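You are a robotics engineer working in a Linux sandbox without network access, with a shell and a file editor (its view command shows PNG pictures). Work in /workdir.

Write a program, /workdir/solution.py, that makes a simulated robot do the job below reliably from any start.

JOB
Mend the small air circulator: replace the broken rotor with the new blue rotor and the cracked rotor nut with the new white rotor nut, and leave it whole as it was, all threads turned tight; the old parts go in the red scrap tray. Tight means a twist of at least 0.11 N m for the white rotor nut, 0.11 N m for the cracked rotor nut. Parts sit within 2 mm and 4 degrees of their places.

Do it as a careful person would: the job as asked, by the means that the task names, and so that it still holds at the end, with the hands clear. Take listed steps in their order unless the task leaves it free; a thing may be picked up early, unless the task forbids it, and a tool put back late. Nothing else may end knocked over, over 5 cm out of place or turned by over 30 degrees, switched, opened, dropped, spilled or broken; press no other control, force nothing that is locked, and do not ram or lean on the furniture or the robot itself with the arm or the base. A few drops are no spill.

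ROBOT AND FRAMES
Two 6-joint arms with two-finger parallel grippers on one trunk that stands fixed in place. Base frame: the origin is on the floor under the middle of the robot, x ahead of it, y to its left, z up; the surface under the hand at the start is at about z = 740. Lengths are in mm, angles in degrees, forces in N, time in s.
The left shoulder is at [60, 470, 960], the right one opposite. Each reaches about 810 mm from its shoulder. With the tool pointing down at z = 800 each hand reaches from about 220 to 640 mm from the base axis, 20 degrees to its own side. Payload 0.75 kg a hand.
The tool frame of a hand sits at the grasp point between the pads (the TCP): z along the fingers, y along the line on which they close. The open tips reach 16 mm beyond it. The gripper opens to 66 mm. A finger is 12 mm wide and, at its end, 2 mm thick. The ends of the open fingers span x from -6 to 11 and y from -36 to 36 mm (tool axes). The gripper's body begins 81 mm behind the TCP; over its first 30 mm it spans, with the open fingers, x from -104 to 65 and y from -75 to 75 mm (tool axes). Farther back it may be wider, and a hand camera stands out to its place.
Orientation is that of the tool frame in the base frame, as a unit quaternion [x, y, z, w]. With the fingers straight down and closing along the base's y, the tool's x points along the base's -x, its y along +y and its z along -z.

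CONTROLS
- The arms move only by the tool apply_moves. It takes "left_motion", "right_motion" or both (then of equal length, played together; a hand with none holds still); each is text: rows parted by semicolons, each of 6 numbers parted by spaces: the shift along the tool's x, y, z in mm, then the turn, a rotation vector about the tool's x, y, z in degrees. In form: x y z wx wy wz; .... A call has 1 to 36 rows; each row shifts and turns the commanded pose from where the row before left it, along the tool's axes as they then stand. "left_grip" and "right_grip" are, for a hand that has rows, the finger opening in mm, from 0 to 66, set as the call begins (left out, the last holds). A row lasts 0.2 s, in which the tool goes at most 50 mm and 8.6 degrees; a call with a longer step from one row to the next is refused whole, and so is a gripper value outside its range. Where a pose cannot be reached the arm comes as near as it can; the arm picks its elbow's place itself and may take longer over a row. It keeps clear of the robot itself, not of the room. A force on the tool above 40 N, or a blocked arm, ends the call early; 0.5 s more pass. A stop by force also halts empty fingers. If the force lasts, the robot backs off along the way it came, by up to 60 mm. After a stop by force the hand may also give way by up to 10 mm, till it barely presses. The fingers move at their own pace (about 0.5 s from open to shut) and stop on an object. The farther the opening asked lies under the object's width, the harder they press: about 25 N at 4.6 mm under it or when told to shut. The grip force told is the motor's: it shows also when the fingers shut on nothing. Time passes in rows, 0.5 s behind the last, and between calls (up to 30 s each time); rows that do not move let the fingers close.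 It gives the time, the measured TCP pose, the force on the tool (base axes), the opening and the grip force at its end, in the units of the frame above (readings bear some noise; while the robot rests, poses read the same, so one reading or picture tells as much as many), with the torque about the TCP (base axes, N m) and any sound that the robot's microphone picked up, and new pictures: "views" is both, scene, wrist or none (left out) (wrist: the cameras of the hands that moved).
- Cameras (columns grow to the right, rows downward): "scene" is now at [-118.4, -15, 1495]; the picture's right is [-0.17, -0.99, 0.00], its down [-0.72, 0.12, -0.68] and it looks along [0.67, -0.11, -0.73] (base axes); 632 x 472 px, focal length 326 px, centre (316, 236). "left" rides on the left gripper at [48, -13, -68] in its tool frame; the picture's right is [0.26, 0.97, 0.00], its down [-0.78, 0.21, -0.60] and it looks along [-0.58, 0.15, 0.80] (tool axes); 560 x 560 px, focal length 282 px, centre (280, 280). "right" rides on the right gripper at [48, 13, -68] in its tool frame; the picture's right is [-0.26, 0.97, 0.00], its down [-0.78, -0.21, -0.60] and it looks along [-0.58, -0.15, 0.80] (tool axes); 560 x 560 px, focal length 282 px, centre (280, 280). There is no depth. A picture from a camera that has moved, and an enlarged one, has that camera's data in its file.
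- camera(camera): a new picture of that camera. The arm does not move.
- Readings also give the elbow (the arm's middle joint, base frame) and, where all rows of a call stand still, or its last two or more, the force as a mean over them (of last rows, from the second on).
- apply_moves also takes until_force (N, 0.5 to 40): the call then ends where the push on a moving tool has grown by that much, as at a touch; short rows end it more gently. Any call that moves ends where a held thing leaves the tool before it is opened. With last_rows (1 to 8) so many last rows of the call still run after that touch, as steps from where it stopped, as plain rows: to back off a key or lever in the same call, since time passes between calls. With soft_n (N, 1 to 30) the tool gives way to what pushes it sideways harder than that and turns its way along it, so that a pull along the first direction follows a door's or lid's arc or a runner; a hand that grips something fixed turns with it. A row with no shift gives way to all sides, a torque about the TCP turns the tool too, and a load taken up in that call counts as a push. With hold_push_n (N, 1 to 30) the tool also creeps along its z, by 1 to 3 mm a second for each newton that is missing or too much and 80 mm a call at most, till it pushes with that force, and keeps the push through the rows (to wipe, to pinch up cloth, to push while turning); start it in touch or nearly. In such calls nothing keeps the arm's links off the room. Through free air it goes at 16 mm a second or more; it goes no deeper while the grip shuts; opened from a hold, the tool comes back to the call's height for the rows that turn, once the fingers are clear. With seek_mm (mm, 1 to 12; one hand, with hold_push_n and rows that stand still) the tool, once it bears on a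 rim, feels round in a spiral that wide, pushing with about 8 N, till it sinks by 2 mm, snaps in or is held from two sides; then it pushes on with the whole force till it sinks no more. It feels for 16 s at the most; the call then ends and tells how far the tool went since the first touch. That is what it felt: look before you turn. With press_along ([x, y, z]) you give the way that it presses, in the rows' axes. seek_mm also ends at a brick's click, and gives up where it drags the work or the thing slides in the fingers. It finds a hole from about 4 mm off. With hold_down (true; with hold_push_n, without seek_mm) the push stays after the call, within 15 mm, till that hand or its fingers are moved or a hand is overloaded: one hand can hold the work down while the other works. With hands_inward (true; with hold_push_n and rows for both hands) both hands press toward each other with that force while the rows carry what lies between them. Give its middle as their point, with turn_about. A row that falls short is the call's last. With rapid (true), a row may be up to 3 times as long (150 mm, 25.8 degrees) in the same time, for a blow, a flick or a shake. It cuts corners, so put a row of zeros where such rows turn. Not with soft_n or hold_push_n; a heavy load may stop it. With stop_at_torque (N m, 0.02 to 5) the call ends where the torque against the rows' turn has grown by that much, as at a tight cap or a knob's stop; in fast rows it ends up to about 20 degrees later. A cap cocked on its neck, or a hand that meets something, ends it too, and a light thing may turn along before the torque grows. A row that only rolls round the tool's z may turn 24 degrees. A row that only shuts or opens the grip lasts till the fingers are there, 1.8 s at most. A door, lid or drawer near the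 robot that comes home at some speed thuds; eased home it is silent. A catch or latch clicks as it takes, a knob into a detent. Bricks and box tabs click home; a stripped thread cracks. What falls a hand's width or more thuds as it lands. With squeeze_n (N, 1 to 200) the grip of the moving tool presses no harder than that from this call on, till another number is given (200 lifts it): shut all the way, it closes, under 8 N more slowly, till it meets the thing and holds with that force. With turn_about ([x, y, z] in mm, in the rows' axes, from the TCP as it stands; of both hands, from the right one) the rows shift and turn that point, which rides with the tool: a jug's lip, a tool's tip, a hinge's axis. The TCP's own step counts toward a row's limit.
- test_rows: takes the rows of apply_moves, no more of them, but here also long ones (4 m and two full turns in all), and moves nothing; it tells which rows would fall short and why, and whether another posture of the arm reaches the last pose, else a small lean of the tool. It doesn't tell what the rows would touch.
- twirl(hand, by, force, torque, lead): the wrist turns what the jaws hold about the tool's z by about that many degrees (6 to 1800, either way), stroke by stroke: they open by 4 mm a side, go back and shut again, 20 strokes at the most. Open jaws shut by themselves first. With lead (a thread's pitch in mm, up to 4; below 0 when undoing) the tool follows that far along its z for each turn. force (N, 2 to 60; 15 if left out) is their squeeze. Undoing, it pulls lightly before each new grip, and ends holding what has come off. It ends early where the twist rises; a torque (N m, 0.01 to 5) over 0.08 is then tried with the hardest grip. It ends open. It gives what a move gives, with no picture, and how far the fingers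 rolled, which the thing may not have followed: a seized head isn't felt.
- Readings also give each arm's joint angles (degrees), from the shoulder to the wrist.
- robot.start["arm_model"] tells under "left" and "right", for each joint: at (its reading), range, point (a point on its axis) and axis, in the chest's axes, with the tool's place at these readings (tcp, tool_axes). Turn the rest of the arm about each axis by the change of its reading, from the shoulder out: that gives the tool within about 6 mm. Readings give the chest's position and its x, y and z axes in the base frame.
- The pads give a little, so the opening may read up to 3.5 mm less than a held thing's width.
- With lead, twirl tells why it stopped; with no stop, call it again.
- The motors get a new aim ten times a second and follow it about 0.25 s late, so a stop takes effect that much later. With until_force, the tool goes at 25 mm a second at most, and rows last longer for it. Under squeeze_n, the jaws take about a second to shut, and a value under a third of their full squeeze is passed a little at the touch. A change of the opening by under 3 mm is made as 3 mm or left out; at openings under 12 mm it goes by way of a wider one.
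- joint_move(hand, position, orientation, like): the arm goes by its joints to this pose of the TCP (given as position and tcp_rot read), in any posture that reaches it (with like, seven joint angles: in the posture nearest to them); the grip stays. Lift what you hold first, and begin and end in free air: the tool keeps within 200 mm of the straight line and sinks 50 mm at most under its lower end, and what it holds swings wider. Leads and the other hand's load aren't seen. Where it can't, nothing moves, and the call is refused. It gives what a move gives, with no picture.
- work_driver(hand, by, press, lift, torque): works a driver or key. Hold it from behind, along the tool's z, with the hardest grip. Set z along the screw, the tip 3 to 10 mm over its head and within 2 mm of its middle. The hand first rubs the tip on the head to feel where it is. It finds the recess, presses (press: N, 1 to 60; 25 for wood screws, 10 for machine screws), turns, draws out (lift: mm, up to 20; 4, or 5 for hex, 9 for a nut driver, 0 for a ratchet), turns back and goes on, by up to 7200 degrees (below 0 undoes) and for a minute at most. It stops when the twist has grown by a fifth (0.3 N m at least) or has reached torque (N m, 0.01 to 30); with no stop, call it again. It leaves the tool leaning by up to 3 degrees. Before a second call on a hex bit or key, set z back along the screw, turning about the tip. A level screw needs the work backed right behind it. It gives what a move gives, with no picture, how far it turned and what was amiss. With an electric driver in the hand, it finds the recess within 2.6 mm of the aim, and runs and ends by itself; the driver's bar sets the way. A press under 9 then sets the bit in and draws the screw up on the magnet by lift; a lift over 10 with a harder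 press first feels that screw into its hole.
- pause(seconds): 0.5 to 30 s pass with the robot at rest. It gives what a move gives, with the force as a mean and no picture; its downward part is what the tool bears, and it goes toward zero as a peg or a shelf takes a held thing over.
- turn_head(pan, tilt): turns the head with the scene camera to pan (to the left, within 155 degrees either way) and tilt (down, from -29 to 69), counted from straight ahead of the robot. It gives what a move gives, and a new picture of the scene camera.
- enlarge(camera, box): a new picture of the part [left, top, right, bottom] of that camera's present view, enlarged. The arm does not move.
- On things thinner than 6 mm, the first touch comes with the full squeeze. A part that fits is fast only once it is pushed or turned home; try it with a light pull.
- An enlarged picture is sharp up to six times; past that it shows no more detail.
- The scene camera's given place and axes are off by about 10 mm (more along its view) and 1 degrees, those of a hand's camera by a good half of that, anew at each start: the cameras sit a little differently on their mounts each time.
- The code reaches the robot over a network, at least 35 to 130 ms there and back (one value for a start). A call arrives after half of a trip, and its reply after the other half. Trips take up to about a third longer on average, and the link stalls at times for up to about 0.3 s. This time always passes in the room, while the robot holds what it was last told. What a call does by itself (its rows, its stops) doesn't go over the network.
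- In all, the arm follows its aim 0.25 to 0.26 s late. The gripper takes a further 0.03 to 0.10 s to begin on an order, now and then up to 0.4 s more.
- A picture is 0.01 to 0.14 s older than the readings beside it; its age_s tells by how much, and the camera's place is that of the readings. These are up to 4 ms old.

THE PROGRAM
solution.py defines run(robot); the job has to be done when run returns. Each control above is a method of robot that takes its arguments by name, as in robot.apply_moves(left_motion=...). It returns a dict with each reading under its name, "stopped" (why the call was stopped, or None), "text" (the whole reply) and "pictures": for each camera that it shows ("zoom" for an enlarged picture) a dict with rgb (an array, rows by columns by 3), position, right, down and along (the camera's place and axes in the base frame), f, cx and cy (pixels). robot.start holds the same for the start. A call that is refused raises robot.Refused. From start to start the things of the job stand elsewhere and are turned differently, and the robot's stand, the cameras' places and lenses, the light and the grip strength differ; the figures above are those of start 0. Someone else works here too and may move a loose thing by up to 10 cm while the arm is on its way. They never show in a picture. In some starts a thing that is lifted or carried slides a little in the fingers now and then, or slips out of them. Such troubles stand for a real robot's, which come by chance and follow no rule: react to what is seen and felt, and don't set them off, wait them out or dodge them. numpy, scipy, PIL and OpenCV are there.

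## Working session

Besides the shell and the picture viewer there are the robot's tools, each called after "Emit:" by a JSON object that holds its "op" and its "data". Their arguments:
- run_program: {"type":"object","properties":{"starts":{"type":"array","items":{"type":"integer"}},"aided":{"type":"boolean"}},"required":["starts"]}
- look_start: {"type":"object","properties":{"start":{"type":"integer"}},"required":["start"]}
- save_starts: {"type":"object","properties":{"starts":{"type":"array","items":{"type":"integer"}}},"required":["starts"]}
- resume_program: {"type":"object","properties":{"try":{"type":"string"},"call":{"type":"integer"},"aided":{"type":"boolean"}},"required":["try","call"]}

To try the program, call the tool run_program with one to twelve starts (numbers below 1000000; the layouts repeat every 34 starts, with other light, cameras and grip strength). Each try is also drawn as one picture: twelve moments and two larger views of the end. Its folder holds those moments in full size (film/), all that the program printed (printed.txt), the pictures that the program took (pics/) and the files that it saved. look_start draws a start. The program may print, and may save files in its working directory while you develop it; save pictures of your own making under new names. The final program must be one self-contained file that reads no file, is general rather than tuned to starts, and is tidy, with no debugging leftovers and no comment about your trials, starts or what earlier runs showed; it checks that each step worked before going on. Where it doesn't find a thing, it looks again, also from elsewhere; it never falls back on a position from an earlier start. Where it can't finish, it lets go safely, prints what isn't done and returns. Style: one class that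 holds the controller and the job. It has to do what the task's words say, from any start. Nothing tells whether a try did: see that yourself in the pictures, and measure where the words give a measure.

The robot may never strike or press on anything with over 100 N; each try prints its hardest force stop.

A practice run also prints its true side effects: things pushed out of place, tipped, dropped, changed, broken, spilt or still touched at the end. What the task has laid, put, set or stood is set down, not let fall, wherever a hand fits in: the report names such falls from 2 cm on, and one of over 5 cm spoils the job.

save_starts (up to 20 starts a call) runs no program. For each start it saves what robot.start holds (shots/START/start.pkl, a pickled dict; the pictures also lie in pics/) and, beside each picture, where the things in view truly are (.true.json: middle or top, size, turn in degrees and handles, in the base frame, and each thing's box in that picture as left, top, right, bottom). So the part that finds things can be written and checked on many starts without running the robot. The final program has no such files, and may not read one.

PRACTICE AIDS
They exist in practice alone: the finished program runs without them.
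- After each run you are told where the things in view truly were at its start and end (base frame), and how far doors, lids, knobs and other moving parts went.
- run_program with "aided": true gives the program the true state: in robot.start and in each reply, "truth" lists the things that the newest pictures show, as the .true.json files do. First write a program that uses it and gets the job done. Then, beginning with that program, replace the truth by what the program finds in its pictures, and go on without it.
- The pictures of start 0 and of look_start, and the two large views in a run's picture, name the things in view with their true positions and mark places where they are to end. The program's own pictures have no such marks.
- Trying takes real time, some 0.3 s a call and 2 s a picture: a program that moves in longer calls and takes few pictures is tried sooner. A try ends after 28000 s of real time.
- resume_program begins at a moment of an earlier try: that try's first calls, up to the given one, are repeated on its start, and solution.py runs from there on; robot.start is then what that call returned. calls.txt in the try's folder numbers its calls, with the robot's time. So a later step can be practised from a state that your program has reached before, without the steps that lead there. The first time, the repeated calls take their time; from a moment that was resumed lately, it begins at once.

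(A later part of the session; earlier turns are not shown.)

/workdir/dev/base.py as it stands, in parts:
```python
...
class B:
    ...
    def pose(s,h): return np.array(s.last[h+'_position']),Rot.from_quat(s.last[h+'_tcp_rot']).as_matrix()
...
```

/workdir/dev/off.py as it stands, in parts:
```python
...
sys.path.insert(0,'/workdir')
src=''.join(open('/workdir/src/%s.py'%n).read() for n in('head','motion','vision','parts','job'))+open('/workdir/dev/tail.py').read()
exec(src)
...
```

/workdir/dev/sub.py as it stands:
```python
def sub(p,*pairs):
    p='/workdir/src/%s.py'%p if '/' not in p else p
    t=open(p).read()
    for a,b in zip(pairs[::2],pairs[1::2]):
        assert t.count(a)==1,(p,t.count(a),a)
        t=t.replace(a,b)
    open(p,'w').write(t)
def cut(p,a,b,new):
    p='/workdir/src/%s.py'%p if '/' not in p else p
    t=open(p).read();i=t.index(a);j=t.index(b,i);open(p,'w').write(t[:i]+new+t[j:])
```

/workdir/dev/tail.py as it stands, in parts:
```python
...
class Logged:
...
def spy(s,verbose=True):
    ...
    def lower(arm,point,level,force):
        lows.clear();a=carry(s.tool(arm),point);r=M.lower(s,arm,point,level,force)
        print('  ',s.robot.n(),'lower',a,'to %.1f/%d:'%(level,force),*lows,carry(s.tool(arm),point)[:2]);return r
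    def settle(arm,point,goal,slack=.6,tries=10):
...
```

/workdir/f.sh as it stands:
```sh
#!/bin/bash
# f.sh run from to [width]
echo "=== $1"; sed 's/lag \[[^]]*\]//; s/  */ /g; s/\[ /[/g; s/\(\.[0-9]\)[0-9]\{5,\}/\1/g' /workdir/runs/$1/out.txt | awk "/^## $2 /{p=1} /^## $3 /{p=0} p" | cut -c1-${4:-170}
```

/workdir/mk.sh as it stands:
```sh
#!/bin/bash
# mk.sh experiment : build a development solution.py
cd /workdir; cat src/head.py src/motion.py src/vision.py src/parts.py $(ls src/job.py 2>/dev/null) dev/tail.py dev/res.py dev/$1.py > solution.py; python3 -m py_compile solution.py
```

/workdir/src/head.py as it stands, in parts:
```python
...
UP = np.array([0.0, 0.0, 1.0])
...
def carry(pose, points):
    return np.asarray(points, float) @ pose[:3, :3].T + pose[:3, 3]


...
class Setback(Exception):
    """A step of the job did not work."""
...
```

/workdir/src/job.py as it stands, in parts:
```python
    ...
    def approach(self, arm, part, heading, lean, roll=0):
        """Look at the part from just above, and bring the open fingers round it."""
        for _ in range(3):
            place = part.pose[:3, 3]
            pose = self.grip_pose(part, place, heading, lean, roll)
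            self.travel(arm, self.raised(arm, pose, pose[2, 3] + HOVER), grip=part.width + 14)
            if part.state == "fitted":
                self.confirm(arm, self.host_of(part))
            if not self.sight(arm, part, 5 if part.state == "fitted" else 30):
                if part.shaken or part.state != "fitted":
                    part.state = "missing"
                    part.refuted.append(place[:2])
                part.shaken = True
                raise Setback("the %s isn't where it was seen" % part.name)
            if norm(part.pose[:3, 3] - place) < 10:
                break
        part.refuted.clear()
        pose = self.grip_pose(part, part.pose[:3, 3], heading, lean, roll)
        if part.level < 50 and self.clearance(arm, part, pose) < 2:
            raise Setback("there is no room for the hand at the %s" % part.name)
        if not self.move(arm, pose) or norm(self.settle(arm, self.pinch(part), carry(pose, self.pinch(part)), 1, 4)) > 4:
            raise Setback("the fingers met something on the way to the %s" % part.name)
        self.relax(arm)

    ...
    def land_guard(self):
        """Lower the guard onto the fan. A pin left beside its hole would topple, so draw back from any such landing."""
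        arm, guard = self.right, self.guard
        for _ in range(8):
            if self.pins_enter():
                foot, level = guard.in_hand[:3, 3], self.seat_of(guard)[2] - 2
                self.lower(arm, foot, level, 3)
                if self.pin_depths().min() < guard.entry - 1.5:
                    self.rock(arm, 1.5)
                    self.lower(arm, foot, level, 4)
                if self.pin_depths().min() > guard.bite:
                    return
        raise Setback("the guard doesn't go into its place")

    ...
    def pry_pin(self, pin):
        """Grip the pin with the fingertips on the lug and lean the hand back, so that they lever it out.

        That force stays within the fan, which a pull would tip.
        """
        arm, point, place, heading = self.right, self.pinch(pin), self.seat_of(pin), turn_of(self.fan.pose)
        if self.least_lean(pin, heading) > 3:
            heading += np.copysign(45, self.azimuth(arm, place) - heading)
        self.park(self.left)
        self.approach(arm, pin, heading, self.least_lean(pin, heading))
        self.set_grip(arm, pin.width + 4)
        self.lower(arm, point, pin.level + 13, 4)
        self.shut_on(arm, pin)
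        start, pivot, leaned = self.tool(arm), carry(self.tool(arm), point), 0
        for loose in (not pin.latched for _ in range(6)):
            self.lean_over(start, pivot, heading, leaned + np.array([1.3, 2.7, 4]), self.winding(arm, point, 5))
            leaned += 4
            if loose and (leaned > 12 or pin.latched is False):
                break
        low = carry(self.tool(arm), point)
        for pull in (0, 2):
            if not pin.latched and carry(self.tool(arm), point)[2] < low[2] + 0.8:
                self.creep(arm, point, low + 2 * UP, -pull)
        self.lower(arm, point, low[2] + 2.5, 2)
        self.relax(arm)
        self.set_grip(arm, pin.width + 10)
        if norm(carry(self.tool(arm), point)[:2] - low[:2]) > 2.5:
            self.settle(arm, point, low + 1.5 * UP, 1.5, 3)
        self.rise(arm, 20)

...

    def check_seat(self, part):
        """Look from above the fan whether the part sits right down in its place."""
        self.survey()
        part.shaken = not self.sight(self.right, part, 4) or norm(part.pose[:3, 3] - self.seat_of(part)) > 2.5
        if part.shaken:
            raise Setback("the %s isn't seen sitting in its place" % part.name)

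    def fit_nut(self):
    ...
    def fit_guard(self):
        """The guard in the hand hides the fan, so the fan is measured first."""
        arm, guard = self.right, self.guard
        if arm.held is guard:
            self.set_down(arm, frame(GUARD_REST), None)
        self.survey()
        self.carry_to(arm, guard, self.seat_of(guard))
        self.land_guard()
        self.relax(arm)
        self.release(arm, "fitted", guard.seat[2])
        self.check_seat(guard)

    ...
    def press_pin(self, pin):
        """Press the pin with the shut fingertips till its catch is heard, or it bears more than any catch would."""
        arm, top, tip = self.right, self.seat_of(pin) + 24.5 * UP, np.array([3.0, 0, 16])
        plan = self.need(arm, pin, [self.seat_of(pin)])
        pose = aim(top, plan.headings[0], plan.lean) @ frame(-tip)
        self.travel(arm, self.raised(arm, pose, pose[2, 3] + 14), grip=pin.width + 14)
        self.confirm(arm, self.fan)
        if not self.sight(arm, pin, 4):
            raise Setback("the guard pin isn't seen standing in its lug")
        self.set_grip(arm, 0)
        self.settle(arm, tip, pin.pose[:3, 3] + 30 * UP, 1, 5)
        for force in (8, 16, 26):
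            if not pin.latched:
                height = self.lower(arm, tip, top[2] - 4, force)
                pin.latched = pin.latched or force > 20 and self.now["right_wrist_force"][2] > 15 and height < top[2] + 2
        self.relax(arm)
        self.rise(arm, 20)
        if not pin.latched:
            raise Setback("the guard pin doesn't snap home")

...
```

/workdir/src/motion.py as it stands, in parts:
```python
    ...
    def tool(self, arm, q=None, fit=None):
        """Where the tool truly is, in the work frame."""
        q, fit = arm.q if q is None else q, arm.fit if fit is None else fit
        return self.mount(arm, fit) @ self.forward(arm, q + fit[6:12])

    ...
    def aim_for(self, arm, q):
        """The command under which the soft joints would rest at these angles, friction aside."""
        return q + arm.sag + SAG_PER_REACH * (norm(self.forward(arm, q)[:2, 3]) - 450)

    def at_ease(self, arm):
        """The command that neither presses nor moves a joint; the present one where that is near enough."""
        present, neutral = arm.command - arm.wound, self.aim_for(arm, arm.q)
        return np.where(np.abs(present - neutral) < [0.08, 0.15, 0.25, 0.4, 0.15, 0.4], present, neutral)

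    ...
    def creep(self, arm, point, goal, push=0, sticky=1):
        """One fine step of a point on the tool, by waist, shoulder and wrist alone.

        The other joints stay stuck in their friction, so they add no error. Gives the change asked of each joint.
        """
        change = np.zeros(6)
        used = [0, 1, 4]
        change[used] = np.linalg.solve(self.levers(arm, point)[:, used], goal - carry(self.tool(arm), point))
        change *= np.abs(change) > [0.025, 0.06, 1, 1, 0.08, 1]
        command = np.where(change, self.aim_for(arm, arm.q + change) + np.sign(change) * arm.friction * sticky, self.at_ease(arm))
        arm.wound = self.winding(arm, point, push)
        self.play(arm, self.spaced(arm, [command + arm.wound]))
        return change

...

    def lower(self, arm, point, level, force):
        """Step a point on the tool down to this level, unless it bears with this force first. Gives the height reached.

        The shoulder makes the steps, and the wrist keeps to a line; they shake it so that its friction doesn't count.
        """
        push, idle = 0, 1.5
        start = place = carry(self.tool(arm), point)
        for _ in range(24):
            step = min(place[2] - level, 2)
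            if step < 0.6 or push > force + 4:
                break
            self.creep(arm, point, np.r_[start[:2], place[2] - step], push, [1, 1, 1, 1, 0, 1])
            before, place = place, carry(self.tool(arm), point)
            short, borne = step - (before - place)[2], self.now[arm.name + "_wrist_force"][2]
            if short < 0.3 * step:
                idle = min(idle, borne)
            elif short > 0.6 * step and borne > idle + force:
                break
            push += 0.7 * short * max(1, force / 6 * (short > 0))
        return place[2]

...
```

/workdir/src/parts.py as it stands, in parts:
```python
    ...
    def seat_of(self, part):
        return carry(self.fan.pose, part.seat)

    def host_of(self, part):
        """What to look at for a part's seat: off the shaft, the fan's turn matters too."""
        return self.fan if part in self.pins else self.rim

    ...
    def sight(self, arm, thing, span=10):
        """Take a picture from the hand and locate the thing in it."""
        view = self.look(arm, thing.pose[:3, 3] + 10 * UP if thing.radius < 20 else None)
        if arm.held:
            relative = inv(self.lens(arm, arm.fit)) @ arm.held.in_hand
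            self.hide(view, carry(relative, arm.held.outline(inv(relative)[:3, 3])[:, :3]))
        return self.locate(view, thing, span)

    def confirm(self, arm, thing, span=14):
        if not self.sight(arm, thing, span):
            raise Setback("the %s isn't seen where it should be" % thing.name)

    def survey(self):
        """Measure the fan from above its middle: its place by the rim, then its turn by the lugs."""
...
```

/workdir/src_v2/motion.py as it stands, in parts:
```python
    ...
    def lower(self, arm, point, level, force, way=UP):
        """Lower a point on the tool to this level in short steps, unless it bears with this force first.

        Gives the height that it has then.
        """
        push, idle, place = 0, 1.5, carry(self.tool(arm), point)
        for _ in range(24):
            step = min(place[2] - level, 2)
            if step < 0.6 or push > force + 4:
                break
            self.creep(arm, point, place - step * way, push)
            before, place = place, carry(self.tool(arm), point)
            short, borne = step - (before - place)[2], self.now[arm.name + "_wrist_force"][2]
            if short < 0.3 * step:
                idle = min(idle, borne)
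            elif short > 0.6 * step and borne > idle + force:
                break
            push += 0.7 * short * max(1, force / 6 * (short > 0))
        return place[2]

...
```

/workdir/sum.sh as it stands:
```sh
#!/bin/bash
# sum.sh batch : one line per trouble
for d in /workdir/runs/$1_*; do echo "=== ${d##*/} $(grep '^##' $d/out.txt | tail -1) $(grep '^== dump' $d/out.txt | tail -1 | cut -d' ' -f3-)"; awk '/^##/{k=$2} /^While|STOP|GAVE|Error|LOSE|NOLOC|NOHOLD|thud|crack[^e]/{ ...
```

```bash
cd /workdir && python3 - <<'E'
exec(open('/workdir/dev/sub.py').read())
sub('motion','''        command = np.where(change, self.aim_for(arm, arm.q + change) + np.sign(change) * arm.friction * sticky, self.at_ease(arm))
''','''        led = self.aim_for(arm, arm.q + change) + np.sign(change) * arm.friction * sticky
        command = np.where(change, led, self.at_ease(arm))
        if np.any(arm.wound):
            command[3] = (arm.command - arm.wound)[3]
''','''    def lower(self, arm, point, level, force):
        """Step a point on the tool down to this level,''','''    def lower(self, arm, point, goal, force):
        """Step a point on the tool down to the goal,''','''        push, idle = 0, 1.5
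        start = place = carry(self.tool(arm), point)
''','''        push, idle, place = 0, 1.5, carry(self.tool(arm), point)
''','place[2] - level, 2','place[2] - goal[2], 2','np.r_[start[:2], place','np.r_[goal[:2], place')
sub('job','''                foot, level = guard.in_hand[:3, 3], self.seat_of(guard)[2] - 2
                self.lower(arm, foot, level, 3)''','''                foot = guard.in_hand[:3, 3]
                goal = np.r_[carry(self.tool(arm), foot)[:2], self.seat_of(guard)[2] - 2]
                self.lower(arm, foot, goal, 3)''','self.lower(arm, foot, level, 4)','self.lower(arm, foot, goal, 4)',
'self.lower(arm, point, pin.level + 13, 4)','self.lower(arm, point, np.r_[pin.pose[:2, 3], pin.level + 13], 4)',
'self.lower(arm, point, low[2] + 2.5, 2)','self.lower(arm, point, low + 2.5 * UP, 2)',
'self.lower(arm, tip, top[2] - 4, force)','self.lower(arm, tip, np.r_[pin.pose[:2, 3], top[2] - 4], force)',
'''                self.confirm(arm, self.host_of(part))
            if not self.sight(arm, part, 5 if part.state == "fitted" else 30):
                if part.shaken or part.state != "fitted":
                    part.state = "missing"
                    part.refuted.append(place[:2])
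                part.shaken = True
                raise Setback("the %s isn't where it was seen" % part.name)
''','''                self.confirm(arm, self.host_of(part))
            if not (part is self.guard and fitted or self.sight(arm, part, 5 if fitted else 30)):
                if part not in self.pins and (part.shaken or not fitted):
                    part.state = "missing"
                    part.refuted.append(place[:2])
                part.shaken = True
                raise Setback("the %s isn't where it was seen" % part.name)
''','''        for _ in range(3):
            place = part.pose[:3, 3]
''','''        fitted = part.state == "fitted"
        for _ in range(3):
            place = part.pose[:3, 3]
''','''            if part.state == "fitted":
                self.confirm''','''            if fitted:
                self.confirm''',
'''    def check_seat(self, part):
        """Look from above the fan whether the part sits right down in its place."""
        self.survey()
        part.shaken = not self.sight(self.right, part, 4) or norm(part.pose[:3, 3] - self.seat_of(part)) > 2.5
        if part.shaken:
            raise Setback("the %s isn't seen sitting in its place" % part.name)
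''','''    def check_seat(self, *parts):
        """Look from above the fan whether these parts sit right down in their places."""
        self.survey()
        for part in parts:
            part.shaken = not self.sight(self.right, part, 4) or norm(part.pose[:3, 3] - self.seat_of(part)) > 3
            if part.shaken:
                raise Setback("the %s isn't seen sitting in its place" % part.name)
''','''guard.seat[2])
        self.check_seat(guard)''','''guard.seat[2])
        self.check_seat(guard, *self.pins)''')
sub('/workdir/dev/tail.py',"%(level,force)","%(level[2],force)")
E
./mk.sh y2
```

```text
(no output)
```

Emit:
{"op": "run_program", "data": {"starts": [7,17,4,26,33,16,18,23], "aided": true}}

```text
start 7: the program ran to its end; ended at 1011 s after 660 calls; force stops 0; side effects: none; picture: runs/074_start7/film.png
truly, at the start (base frame, mm): blue rotor middle [520.0, 139.0, 763.0], turned -90.0 degrees; front guard middle [470.0, -35.0, 864.0], turned -90.0 degrees; white rotor nut middle [310.0, -227.0, 758.0], turned 81.0 degrees; guard pin middle [470.0, 57.0, 854.0], turned -90.0 degrees; guard pin middle [470.0, -127.0, 854.0], turned -90.0 degrees; broken rotor middle [463.0, -38.0, 835.0], turned -90.0 degrees; cracked rotor nut middle [470.0, -35.0, 858.0], turned -90.0 degrees; red scrap tray top [450.0, 319.0, 753.0], turned -90.0 degrees; small fan body middle [470.0, -35.0, 804.0], turned -90.0 degrees; fan parts board middle [450.0, 30.0, 750.0], turned -90.0 degrees; red scrap tray middle [450.0, 319.0, 760.0], turned -90.0 degrees
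truly, at the end (base frame, mm): blue rotor middle [466.0, -40.0, 835.0], turned -101.0 degrees; front guard middle [466.0, -37.0, 864.0], turned -89.0 degrees; guard pin middle [465.0, 55.0, 854.0], turned -85.0 degrees; guard pin middle [467.0, -129.0, 854.0], turned -100.0 degrees; broken rotor middle [474.0, 307.0, 767.0], turned -57.0 degrees; cracked rotor nut middle [377.0, 314.0, 762.0], turned -173.0 degrees; red scrap tray top [450.0, 319.0, 753.0], turned -90.0 degrees; red scrap tray middle [450.0, 319.0, 760.0], turned -90.0 degrees

start 17: the program ran to its end; ended at 1082 s after 672 calls; force stops 0; side effects: none; picture: runs/074_start17/film.png
truly, at the start (base frame, mm): blue rotor middle [570.0, -11.0, 763.0], turned -90.0 degrees; front guard middle [520.0, -185.0, 864.0], turned -90.0 degrees; white rotor nut middle [387.0, -115.0, 758.0], turned 53.0 degrees; guard pin middle [520.0, -93.0, 854.0], turned -90.0 degrees; guard pin middle [520.0, -277.0, 854.0], turned -90.0 degrees; broken rotor middle [513.0, -188.0, 835.0], turned -90.0 degrees; cracked rotor nut middle [520.0, -185.0, 858.0], turned -90.0 degrees; red scrap tray top [500.0, 169.0, 753.0], turned -90.0 degrees; small fan body middle [520.0, -185.0, 804.0], turned -90.0 degrees; red scrap tray middle [500.0, 169.0, 760.0], turned -90.0 degrees; fan parts board middle [500.0, -120.0, 750.0], turned -90.0 degrees; small air circulator leaflet middle [823.0, -193.0, 873.0], turned -98.0 degrees
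truly, at the end (base frame, mm): blue rotor middle [516.0, -190.0, 835.0], turned -127.0 degrees; front guard middle [518.0, -187.0, 864.0], turned -93.0 degrees; guard pin middle [522.0, -95.0, 854.0], turned -97.0 degrees; guard pin middle [514.0, -279.0, 854.0], turned -90.0 degrees; broken rotor middle [520.0, 162.0, 767.0], turned -39.0 degrees; cracked rotor nut middle [423.0, 165.0, 762.0], turned 10.0 degrees; red scrap tray top [500.0, 169.0, 753.0], turned -90.0 degrees; small fan body middle [518.0, -187.0, 804.0], turned -93.0 degrees; red scrap tray middle [500.0, 169.0, 760.0], turned -90.0 degrees

start 4: the program ran to its end; ended at 1124 s after 708 calls; force stops 0; side effects: none; picture: runs/074_start4/film.png
truly, at the start (base frame, mm): blue rotor middle [570.0, -61.0, 763.0], turned -90.0 degrees; front guard middle [520.0, -235.0, 864.0], turned -90.0 degrees; white rotor nut middle [428.0, -437.0, 758.0], turned -89.0 degrees; guard pin middle [520.0, -327.0, 854.0], turned -90.0 degrees; broken rotor middle [513.0, -238.0, 835.0], turned -90.0 degrees; cracked rotor nut middle [520.0, -235.0, 858.0], turned -90.0 degrees; red scrap tray top [500.0, 119.0, 753.0], turned -90.0 degrees; red scrap tray middle [500.0, 119.0, 760.0], turned -90.0 degrees; small fan body middle [520.0, -235.0, 804.0], turned -90.0 degrees; fan parts board middle [500.0, -170.0, 750.0], turned -90.0 degrees
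truly, at the end (base frame, mm): blue rotor middle [517.0, -238.0, 835.0], turned -113.0 degrees; front guard middle [518.0, -234.0, 864.0], turned -91.0 degrees; guard pin middle [520.0, -143.0, 854.0], turned -81.0 degrees; guard pin middle [516.0, -327.0, 854.0], turned -81.0 degrees; broken rotor middle [524.0, 109.0, 767.0], turned -33.0 degrees; cracked rotor nut middle [424.0, 119.0, 762.0], turned 1.0 degrees; red scrap tray top [500.0, 119.0, 753.0], turned -90.0 degrees; small fan body middle [518.0, -235.0, 804.0], turned -91.0 degrees; fan parts board middle [500.0, -170.0, 750.0], turned -90.0 degrees

start 26: the program ran to its end; ended at 1148 s after 739 calls; force stops 0; side effects: none; picture: runs/074_start26/film.png
truly, at the start (base frame, mm): blue rotor middle [520.0, 139.0, 763.0], turned -90.0 degrees; front guard middle [470.0, -35.0, 864.0], turned -90.0 degrees; white rotor nut middle [490.0, -213.0, 758.0], turned -116.0 degrees; guard pin middle [470.0, 57.0, 854.0], turned -90.0 degrees; guard pin middle [470.0, -127.0, 854.0], turned -90.0 degrees; broken rotor middle [463.0, -38.0, 835.0], turned -90.0 degrees; cracked rotor nut middle [470.0, -35.0, 858.0], turned -90.0 degrees; red scrap tray top [450.0, 319.0, 753.0], turned -90.0 degrees; small fan body middle [470.0, -35.0, 804.0], turned -90.0 degrees; fan parts board middle [450.0, 30.0, 750.0], turned -90.0 degrees; red scrap tray middle [450.0, 319.0, 760.0], turned -90.0 degrees
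truly, at the end (base frame, mm): blue rotor middle [459.0, -46.0, 835.0], turned -130.0 degrees; front guard middle [461.0, -43.0, 864.0], turned -89.0 degrees; white rotor nut middle [461.0, -43.0, 858.0], turned -126.0 degrees; guard pin middle [460.0, 49.0, 854.0], turned -53.0 degrees; guard pin middle [463.0, -135.0, 854.0], turned -102.0 degrees; broken rotor middle [475.0, 306.0, 767.0], turned -89.0 degrees; cracked rotor nut middle [378.0, 310.0, 762.0], turned -165.0 degrees; red scrap tray top [450.0, 318.0, 753.0], turned -90.0 degrees; red scrap tray middle [450.0, 318.0, 760.0], turned -90.0 degrees

start 33: the program ran to its end; ended at 603 s after 361 calls; force stops 0; side effects: none; picture: runs/074_start33/film.png
truly, at the start (base frame, mm): blue rotor middle [520.0, 139.0, 763.0], turned -90.0 degrees; front guard middle [470.0, -35.0, 864.0], turned -90.0 degrees; white rotor nut middle [321.0, -5.0, 758.0], turned 66.0 degrees; guard pin middle [470.0, 57.0, 854.0], turned -90.0 degrees; guard pin middle [470.0, -127.0, 854.0], turned -90.0 degrees; broken rotor middle [463.0, -38.0, 835.0], turned -90.0 degrees; cracked rotor nut middle [470.0, -35.0, 858.0], turned -90.0 degrees; red scrap tray top [450.0, 319.0, 753.0], turned -90.0 degrees; red scrap tray middle [450.0, 319.0, 760.0], turned -90.0 degrees; small fan body middle [470.0, -35.0, 804.0], turned -90.0 degrees; fan parts board middle [450.0, 30.0, 750.0], turned -90.0 degrees; small air circulator leaflet middle [747.0, 52.0, 873.0], turned -95.0 degrees
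truly, at the end (base frame, mm): blue rotor middle [520.0, 139.0, 763.0], turned -90.0 degrees; front guard middle [448.0, -454.0, 761.0], turned -90.0 degrees; white rotor nut middle [321.0, -5.0, 758.0], turned 66.0 degrees; guard pin middle [448.0, -362.0, 753.0], turned -73.0 degrees; guard pin middle [447.0, -546.0, 753.0], turned -83.0 degrees; broken rotor middle [464.0, -34.0, 835.0], turned -157.0 degrees; cracked rotor nut middle [502.0, -84.0, 815.0], turned 139.0 degrees; red scrap tray top [450.0, 319.0, 753.0], turned -90.0 degrees; red scrap tray middle [450.0, 319.0, 760.0], turned -90.0 degrees

start 16: the program ran to its end; ended at 1090 s after 671 calls; force stops 0; side effects: none; picture: runs/074_start16/film.png
truly, at the start (base frame, mm): blue rotor middle [520.0, 39.0, 763.0], turned -90.0 degrees; front guard middle [470.0, -135.0, 864.0], turned -90.0 degrees; white rotor nut middle [301.0, -111.0, 758.0], turned -113.0 degrees; guard pin middle [470.0, -227.0, 854.0], turned -90.0 degrees; broken rotor middle [463.0, -138.0, 835.0], turned -90.0 degrees; cracked rotor nut middle [470.0, -135.0, 858.0], turned -90.0 degrees; red scrap tray top [450.0, 219.0, 753.0], turned -90.0 degrees; small fan body middle [470.0, -135.0, 804.0], turned -90.0 degrees; fan parts board middle [450.0, -70.0, 750.0], turned -90.0 degrees; red scrap tray middle [450.0, 219.0, 760.0], turned -90.0 degrees
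truly, at the end (base frame, mm): blue rotor middle [466.0, -140.0, 835.0], turned -134.0 degrees; front guard middle [468.0, -137.0, 864.0], turned -92.0 degrees; white rotor nut middle [468.0, -137.0, 858.0], turned -117.0 degrees; guard pin middle [471.0, -45.0, 854.0], turned -103.0 degrees; guard pin middle [464.0, -229.0, 854.0], turned -105.0 degrees; broken rotor middle [477.0, 207.0, 767.0], turned -36.0 degrees; cracked rotor nut middle [377.0, 215.0, 762.0], turned 19.0 degrees; red scrap tray top [450.0, 219.0, 753.0], turned -90.0 degrees; red scrap tray middle [450.0, 219.0, 760.0], turned -90.0 degrees; small fan body middle [468.0, -137.0, 804.0], turned -92.0 degrees

start 18: the program ran to its end; ended at 1054 s after 672 calls; force stops 0; side effects: none; picture: runs/074_start18/film.png
truly, at the start (base frame, mm): blue rotor middle [520.0, 39.0, 763.0], turned -90.0 degrees; front guard middle [470.0, -135.0, 864.0], turned -90.0 degrees; white rotor nut middle [297.0, -171.0, 758.0], turned -9.0 degrees; guard pin middle [470.0, -227.0, 854.0], turned -90.0 degrees; broken rotor middle [463.0, -138.0, 835.0], turned -90.0 degrees; cracked rotor nut middle [470.0, -135.0, 858.0], turned -90.0 degrees; red scrap tray top [450.0, 219.0, 753.0], turned -90.0 degrees; red scrap tray middle [450.0, 219.0, 760.0], turned -90.0 degrees; small fan body middle [470.0, -135.0, 804.0], turned -90.0 degrees; fan parts board middle [450.0, -70.0, 750.0], turned -90.0 degrees
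truly, at the end (base frame, mm): blue rotor middle [467.0, -139.0, 835.0], turned -133.0 degrees; front guard middle [469.0, -137.0, 864.0], turned -90.0 degrees; guard pin middle [470.0, -44.0, 854.0], turned -94.0 degrees; guard pin middle [469.0, -228.0, 854.0], turned -94.0 degrees; broken rotor middle [474.0, 207.0, 767.0], turned -37.0 degrees; cracked rotor nut middle [373.0, 215.0, 762.0], turned 16.0 degrees; red scrap tray top [450.0, 219.0, 753.0], turned -90.0 degrees; red scrap tray middle [450.0, 219.0, 760.0], turned -90.0 degrees; small fan body middle [469.0, -136.0, 804.0], turned -90.0 degrees

start 23: the program ran to its end; ended at 997 s after 628 calls; force stops 0; side effects: none; picture: runs/074_start23/film.png
truly, at the start (base frame, mm): blue rotor middle [470.0, -11.0, 763.0], turned -90.0 degrees; front guard middle [420.0, -185.0, 864.0], turned -90.0 degrees; white rotor nut middle [396.0, -319.0, 758.0], turned -69.0 degrees; guard pin middle [420.0, -93.0, 854.0], turned -90.0 degrees; guard pin middle [420.0, -277.0, 854.0], turned -90.0 degrees; broken rotor middle [413.0, -188.0, 835.0], turned -90.0 degrees; cracked rotor nut middle [420.0, -185.0, 858.0], turned -90.0 degrees; red scrap tray top [400.0, 169.0, 753.0], turned -90.0 degrees; red scrap tray middle [400.0, 169.0, 760.0], turned -90.0 degrees; fan parts board middle [400.0, -120.0, 750.0], turned -90.0 degrees; small fan body middle [420.0, -185.0, 804.0], turned -90.0 degrees; small air circulator leaflet middle [712.0, -86.0, 873.0], turned -82.0 degrees
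truly, at the end (base frame, mm): blue rotor middle [416.0, -194.0, 835.0], turned -104.0 degrees; front guard middle [416.0, -191.0, 864.0], turned -94.0 degrees; white rotor nut middle [416.0, -191.0, 858.0], turned -58.0 degrees; guard pin middle [423.0, -99.0, 854.0], turned -105.0 degrees; guard pin middle [410.0, -282.0, 854.0], turned -82.0 degrees; broken rotor middle [426.0, 159.0, 767.0], turned -34.0 degrees; cracked rotor nut middle [324.0, 164.0, 762.0], turned 18.0 degrees; red scrap tray top [400.0, 169.0, 753.0], turned -90.0 degrees; small fan body middle [416.0, -191.0, 804.0], turned -94.0 degrees; red scrap tray middle [400.0, 169.0, 760.0], turned -90.0 degrees; fan parts board middle [400.0, -120.0, 750.0], turned -90.0 degrees
```

```bash
cd /workdir; ./sum.sh 074 150 12
```

```text
=== 074_start16 ## 8 checking the work s09 call 671 t 1090.0
=== 074_start17 ## 8 checking the work s09 call 672 t 1081.6
=== 074_start18 ## 8 checking the work s09 call 672 t 1054.3
=== 074_start23 ## 8 checking the work s09 call 628 t 996.6
=== 074_start26 ## 8 checking the work s09 call 739 t 1148.2
 [6] STOP 606 apply_moves stopped in row 5 (right hand): the held thing left the tool; the commanded pose is now the measured one
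 [6] LOSE guard [-19.4 -420.4 73.7] y0.5 t0.2
 [6] While fitting the guard: the guard slipped out of the fingers.
=== 074_start33 ## 2 putting the cracked rotor nut in the tray s02 call 124 t 211.3
 [2] While putting the cracked rotor nut in the tray: the fingers didn't close on the cracked rotor nut.
 [2] While putting the cracked rotor nut in the tray: the fingers didn't close on the cracked rotor nut.
 [2] 312 NOLOC cracked rotor nut h7 s0.10 o0 [0.9 -2.6 106.1] y-2.2 t0.0 T [32, -49, 49] y229 t30
 [2] While putting the cracked rotor nut in the tray: the cracked rotor nut isn't where it was seen.
 [2] 325 NOLOC cracked rotor nut h8 s0.12 o0 [-0.5 -4.6 105.9] y-2.2 t0.0 T [32, -49, 49] y229 t30
 [2] While putting the cracked rotor nut in the tray: the cracked rotor nut isn't where it was seen.
 [2] While putting the cracked rotor nut in the tray: the cracked rotor nut isn't seen.
 [2] While putting the cracked rotor nut in the tray: the cracked rotor nut isn't seen.
 [2] GAVE UP
=== 074_start4 ## 8 checking the work s09 call 708 t 1123.6
 [4] 324 NOLOC blue rotor h6 s0.05 o0 [21.7 175. -0. ] y-42.8 t0.0 T [-32, 199, 0] y1 t0
 [4] While fitting the blue rotor: the blue rotor isn't where it was seen.
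=== 074_start7 ## 8 checking the work s09 call 660 t 1010.7
```

```bash
cd /workdir && rm -rf src_v8 && cp -r src src_v8; ./f.sh 074_start33 2 3 130 | grep -v "loc fan" | head -50; grep -h ' land ' runs/074_*/out.txt | sed 's/  */ /g; s/\[ /[/g; s/, /,/g; s/ land//; s/<[^>]*> </</' | cut -c1-170
```

```text
=== 074_start33
## 2 putting the cracked rotor nut in the tray
 128 approach right cracked rotor nut hd 47 lean 5 roll -14
 132 loc cracked rotor nut h58 s0.87 o2 [-1.2 -0.6 101.2] y0.6 t0.0 T [0, 0, 100] y1 t0
 tw 137 31 p0.0 [1. 0.6 13.3] Mz -0.08 j6 -0.45 
 146 approach right cracked rotor nut hd 47 lean 5 roll -135
 150 loc cracked rotor nut h50 s0.75 o2 [-0.5 0.7 101. ] y0.8 t0.0 T [0, 0, 100] y32 t0
 tw 158 273 p0.0 [0.6 -0.7 9.1] Mz -0.07 j6 -0.45 
 tw 169 270 p0.8 [0.5 -1. 5.3] Mz -0.08 j6 -0.25 
 tw 180 270 p1.5 [-2.4 -3. 4. ] Mz -0.04 j6 -0.35 
 tw 189 270 p2.2 [0.4 0.1 11.3] Mz -0.07 j6 -0.15 
 tw 199 270 p3.0 [1.2 0. 13. ] Mz -0.09 j6 -0.25 
 tw 210 270 p3.8 [-0.8 -0.1 6.6] Mz -0.08 j6 -0.35 
 tw 220 270 p4.5 [-0.3 -0.2 9.1] Mz -0.07 j6 -0.65 
 SETBACK 231 []
While putting the cracked rotor nut in the tray: the fingers didn't close on the cracked rotor nut.
 243 approach right cracked rotor nut hd 47 lean 4 roll -135
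 247 loc cracked rotor nut h53 s0.79 o2 [0.4 -3.7 106.3] y-2.1 t0.0 T [0, -4, 106] y114 t0
 tw 255 273 p5.2 [-0.3 0.1 5.9] Mz -0.06 j6 -0.35 
 tw 264 270 p6.0 [-0.1 -0.4 10. ] Mz -0.02 j6 -0.25 
 tw 272 270 p6.1 [0. -0.3 11.1] Mz -0.03 j6 -0.45 
 tw 285 270 p6.1 [-3.5 -1.4 8. ] Mz -0.06 j6 -0.35 
 SETBACK 296 []
While putting the cracked rotor nut in the tray: the fingers didn't close on the cracked rotor nut.
 308 approach right cracked rotor nut hd 47 lean 4 roll -135
 312 NOLOC cracked rotor nut h7 s0.10 o0 [0.9 -2.6 106.1] y-2.2 t0.0 T [32, -49, 49] y229 t30
 SETBACK 312 []
While putting the cracked rotor nut in the tray: the cracked rotor nut isn't where it was seen.
 321 approach right cracked rotor nut hd 47 lean 4 roll -135
 325 NOLOC cracked rotor nut h8 s0.12 o0 [-0.5 -4.6 105.9] y-2.2 t0.0 T [32, -49, 49] y229 t30
 SETBACK 325 [('cracked rotor nut', 'missing', '[-0.2 -4.7 106.3] y-2.2 t0.1', '[32, -49, 49] y229 t30')]
While putting the cracked rotor nut in the tray: the cracked rotor nut isn't where it was seen.
 SETBACK 337 [('cracked rotor nut', 'missing', '[-0.2 -4.7 106.3] y-2.2 t0.1', '[32, -49, 49] y229 t30')]
While putting the cracked rotor nut in the tray: the cracked rotor nut isn't seen.
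 SETBACK 361 [('cracked rotor nut', 'missing', '[-0.2 -4.7 106.3] y-2.2 t0.1', '[32, -49, 49] y229 t30')]
While putting the cracked rotor nut in the tray: the cracked rotor nut isn't seen.
GAVE UP
real time 648 cpu 13
 366 blue rotor n23 z0 11 at [0. -0.3 0.1 -0. ] end [0.3 -0.2 -6.6 -0. ] F2
 414 white rotor nut n26 z0 8 at [0.7 -0.1 0.5 -0. ] end [1. -0. -1.6 -0. ] F2
 445 white rotor nut [-0.3 -0.3 0. ] n24 z0 10 at [-0.4 -0.4 0.8 -0. ] end [-0.3 0. -4.2 -0. ] F9
 608 guard n21 z0 13 at [0.2 -0.5 0.6 0. ] end [-0.1 0.4 -3.4 0.2] F2 <[3 1] A[386 332] z[3.5 3.3] T[(-3,0),(-3,0)]>
 378 blue rotor n22 z0 12 at [0.9 0.1 0.7 -0. ] end [0.2 -0.1 -6.8 -0. ] F2
 427 white rotor nut n28 z0 7 at [0.6 0. 0.4 -0. ] end [-0.3 -0.2 -3.3 -0. ] F4
 602 guard n23 z0 12 at [-0.7 -0.3 0.9 0.2] end [0.5 0.5 -3.7 0. ] F2 <[3 5] A[384 347] z[4. 3.3] T[(-4,0),(-3,0)]>
 381 blue rotor n26 z0 12 at [0.3 -0.2 -0.2 -0. ] end [0.1 -0.1 -8.3 -0. ] F2
 424 white rotor nut n21 z0 12 at [-0.1 0.3 0.3 -0. ] end [-0.4 -0.4 -3.5 -0. ] F5
 597 guard n18 z0 13 at [0.1 1.1 -0.7 0.1] end [-0.1 0.4 -3.3 -0. ] F-1 <[1 26] A[374 149] z[3.7 2.9] T[(-3,0),(-3,0)]>
 351 blue rotor n26 z0 13 at [0.1 0.3 0.3 -0. ] end [-0. 0. -7.4 -0. ] F2
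 392 white rotor nut n20 z0 12 at [-1.7 -0.2 -0.8 0. ] end [-0.9 -0.4 -2.5 0. ] F11
 565 guard n22 z0 12 at [0.6 0. 0.5 -0.3] end [-0.6 -0.5 -4.1 0.3] F1 <[4 19] A[376 183] z[4.9 3.4] T[(-4,0),(-4,0)]>
 373 blue rotor n23 z0 9 at [0.6 0.1 0.4 -0. ] end [1. 0.1 -6.8 -0. ] F2
 423 white rotor nut n28 z0 15 at [2.1 -0.2 -0.6 -0. ] end [2.1 -0.2 -1.2 -0. ] F6
 453 white rotor nut n22 z0 9 at [-0.3 0. 0.5 -0. ] end [0.4 -0.4 -3.9 -0. ] F4
 655 guard n18 z0 13 at [-2.2 -0.3 0.7 0.1] end [-1.4 -0.2 -1. 0.1] F-0 <[4 63] A[368 161] z[0.2 1.8] T[(0,3),(0,13)]>
 681 guard n20 z0 8 at [0.3 -0.6 0.3 0.1] end [0.1 0.2 -3.1 0.4] F0 <[7 23] A[355 150] z[3.4 2.8] T[(-3,0),(-2,0)]>
 382 blue rotor n26 z0 13 at [-1.1 -0. 0.3 -0. ] end [0.5 0.2 -6.6 -0. ] F2
 427 white rotor nut n23 z0 13 at [0.5 0.3 0.5 0. ] end [0.5 0.3 0.5 0. ] F5
 458 white rotor nut [-0.3 -0.7 0. ] n24 z0 14 at [-0.6 -0.9 1.7 0. ] end [-1.2 0.1 -1.6 0. ] F5
 644 guard n29 z0 12 at [0.7 0.5 0.3 -0.2] end [0.7 0.9 -5.1 0.1] F2 <[9 14] A[376 283] z[5.6 4.7] T[(-5,0),(-4,0)]>
 350 blue rotor n20 z0 10 at [-0.7 0.1 -1.1 -0. ] end [-0.3 0.1 -7.1 -0. ] F1
 390 white rotor nut n19 z0 6 at [0.1 0.7 0.3 0. ] end [0.8 0.1 -1.3 0. ] F4
 420 white rotor nut [-0.3 -0.7 0. ] n23 z0 11 at [-1. -0.1 0.2 0. ] end [0.5 -0.3 -4.1 0. ] F4
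 596 guard n18 z0 7 at [0.5 -0.2 0.8 0.1] end [-0. -0.3 -3.6 0.4] F0 <[6 3] A[435 361] z[3.6 3.7] T[(-3,0),(-4,0)]>
```

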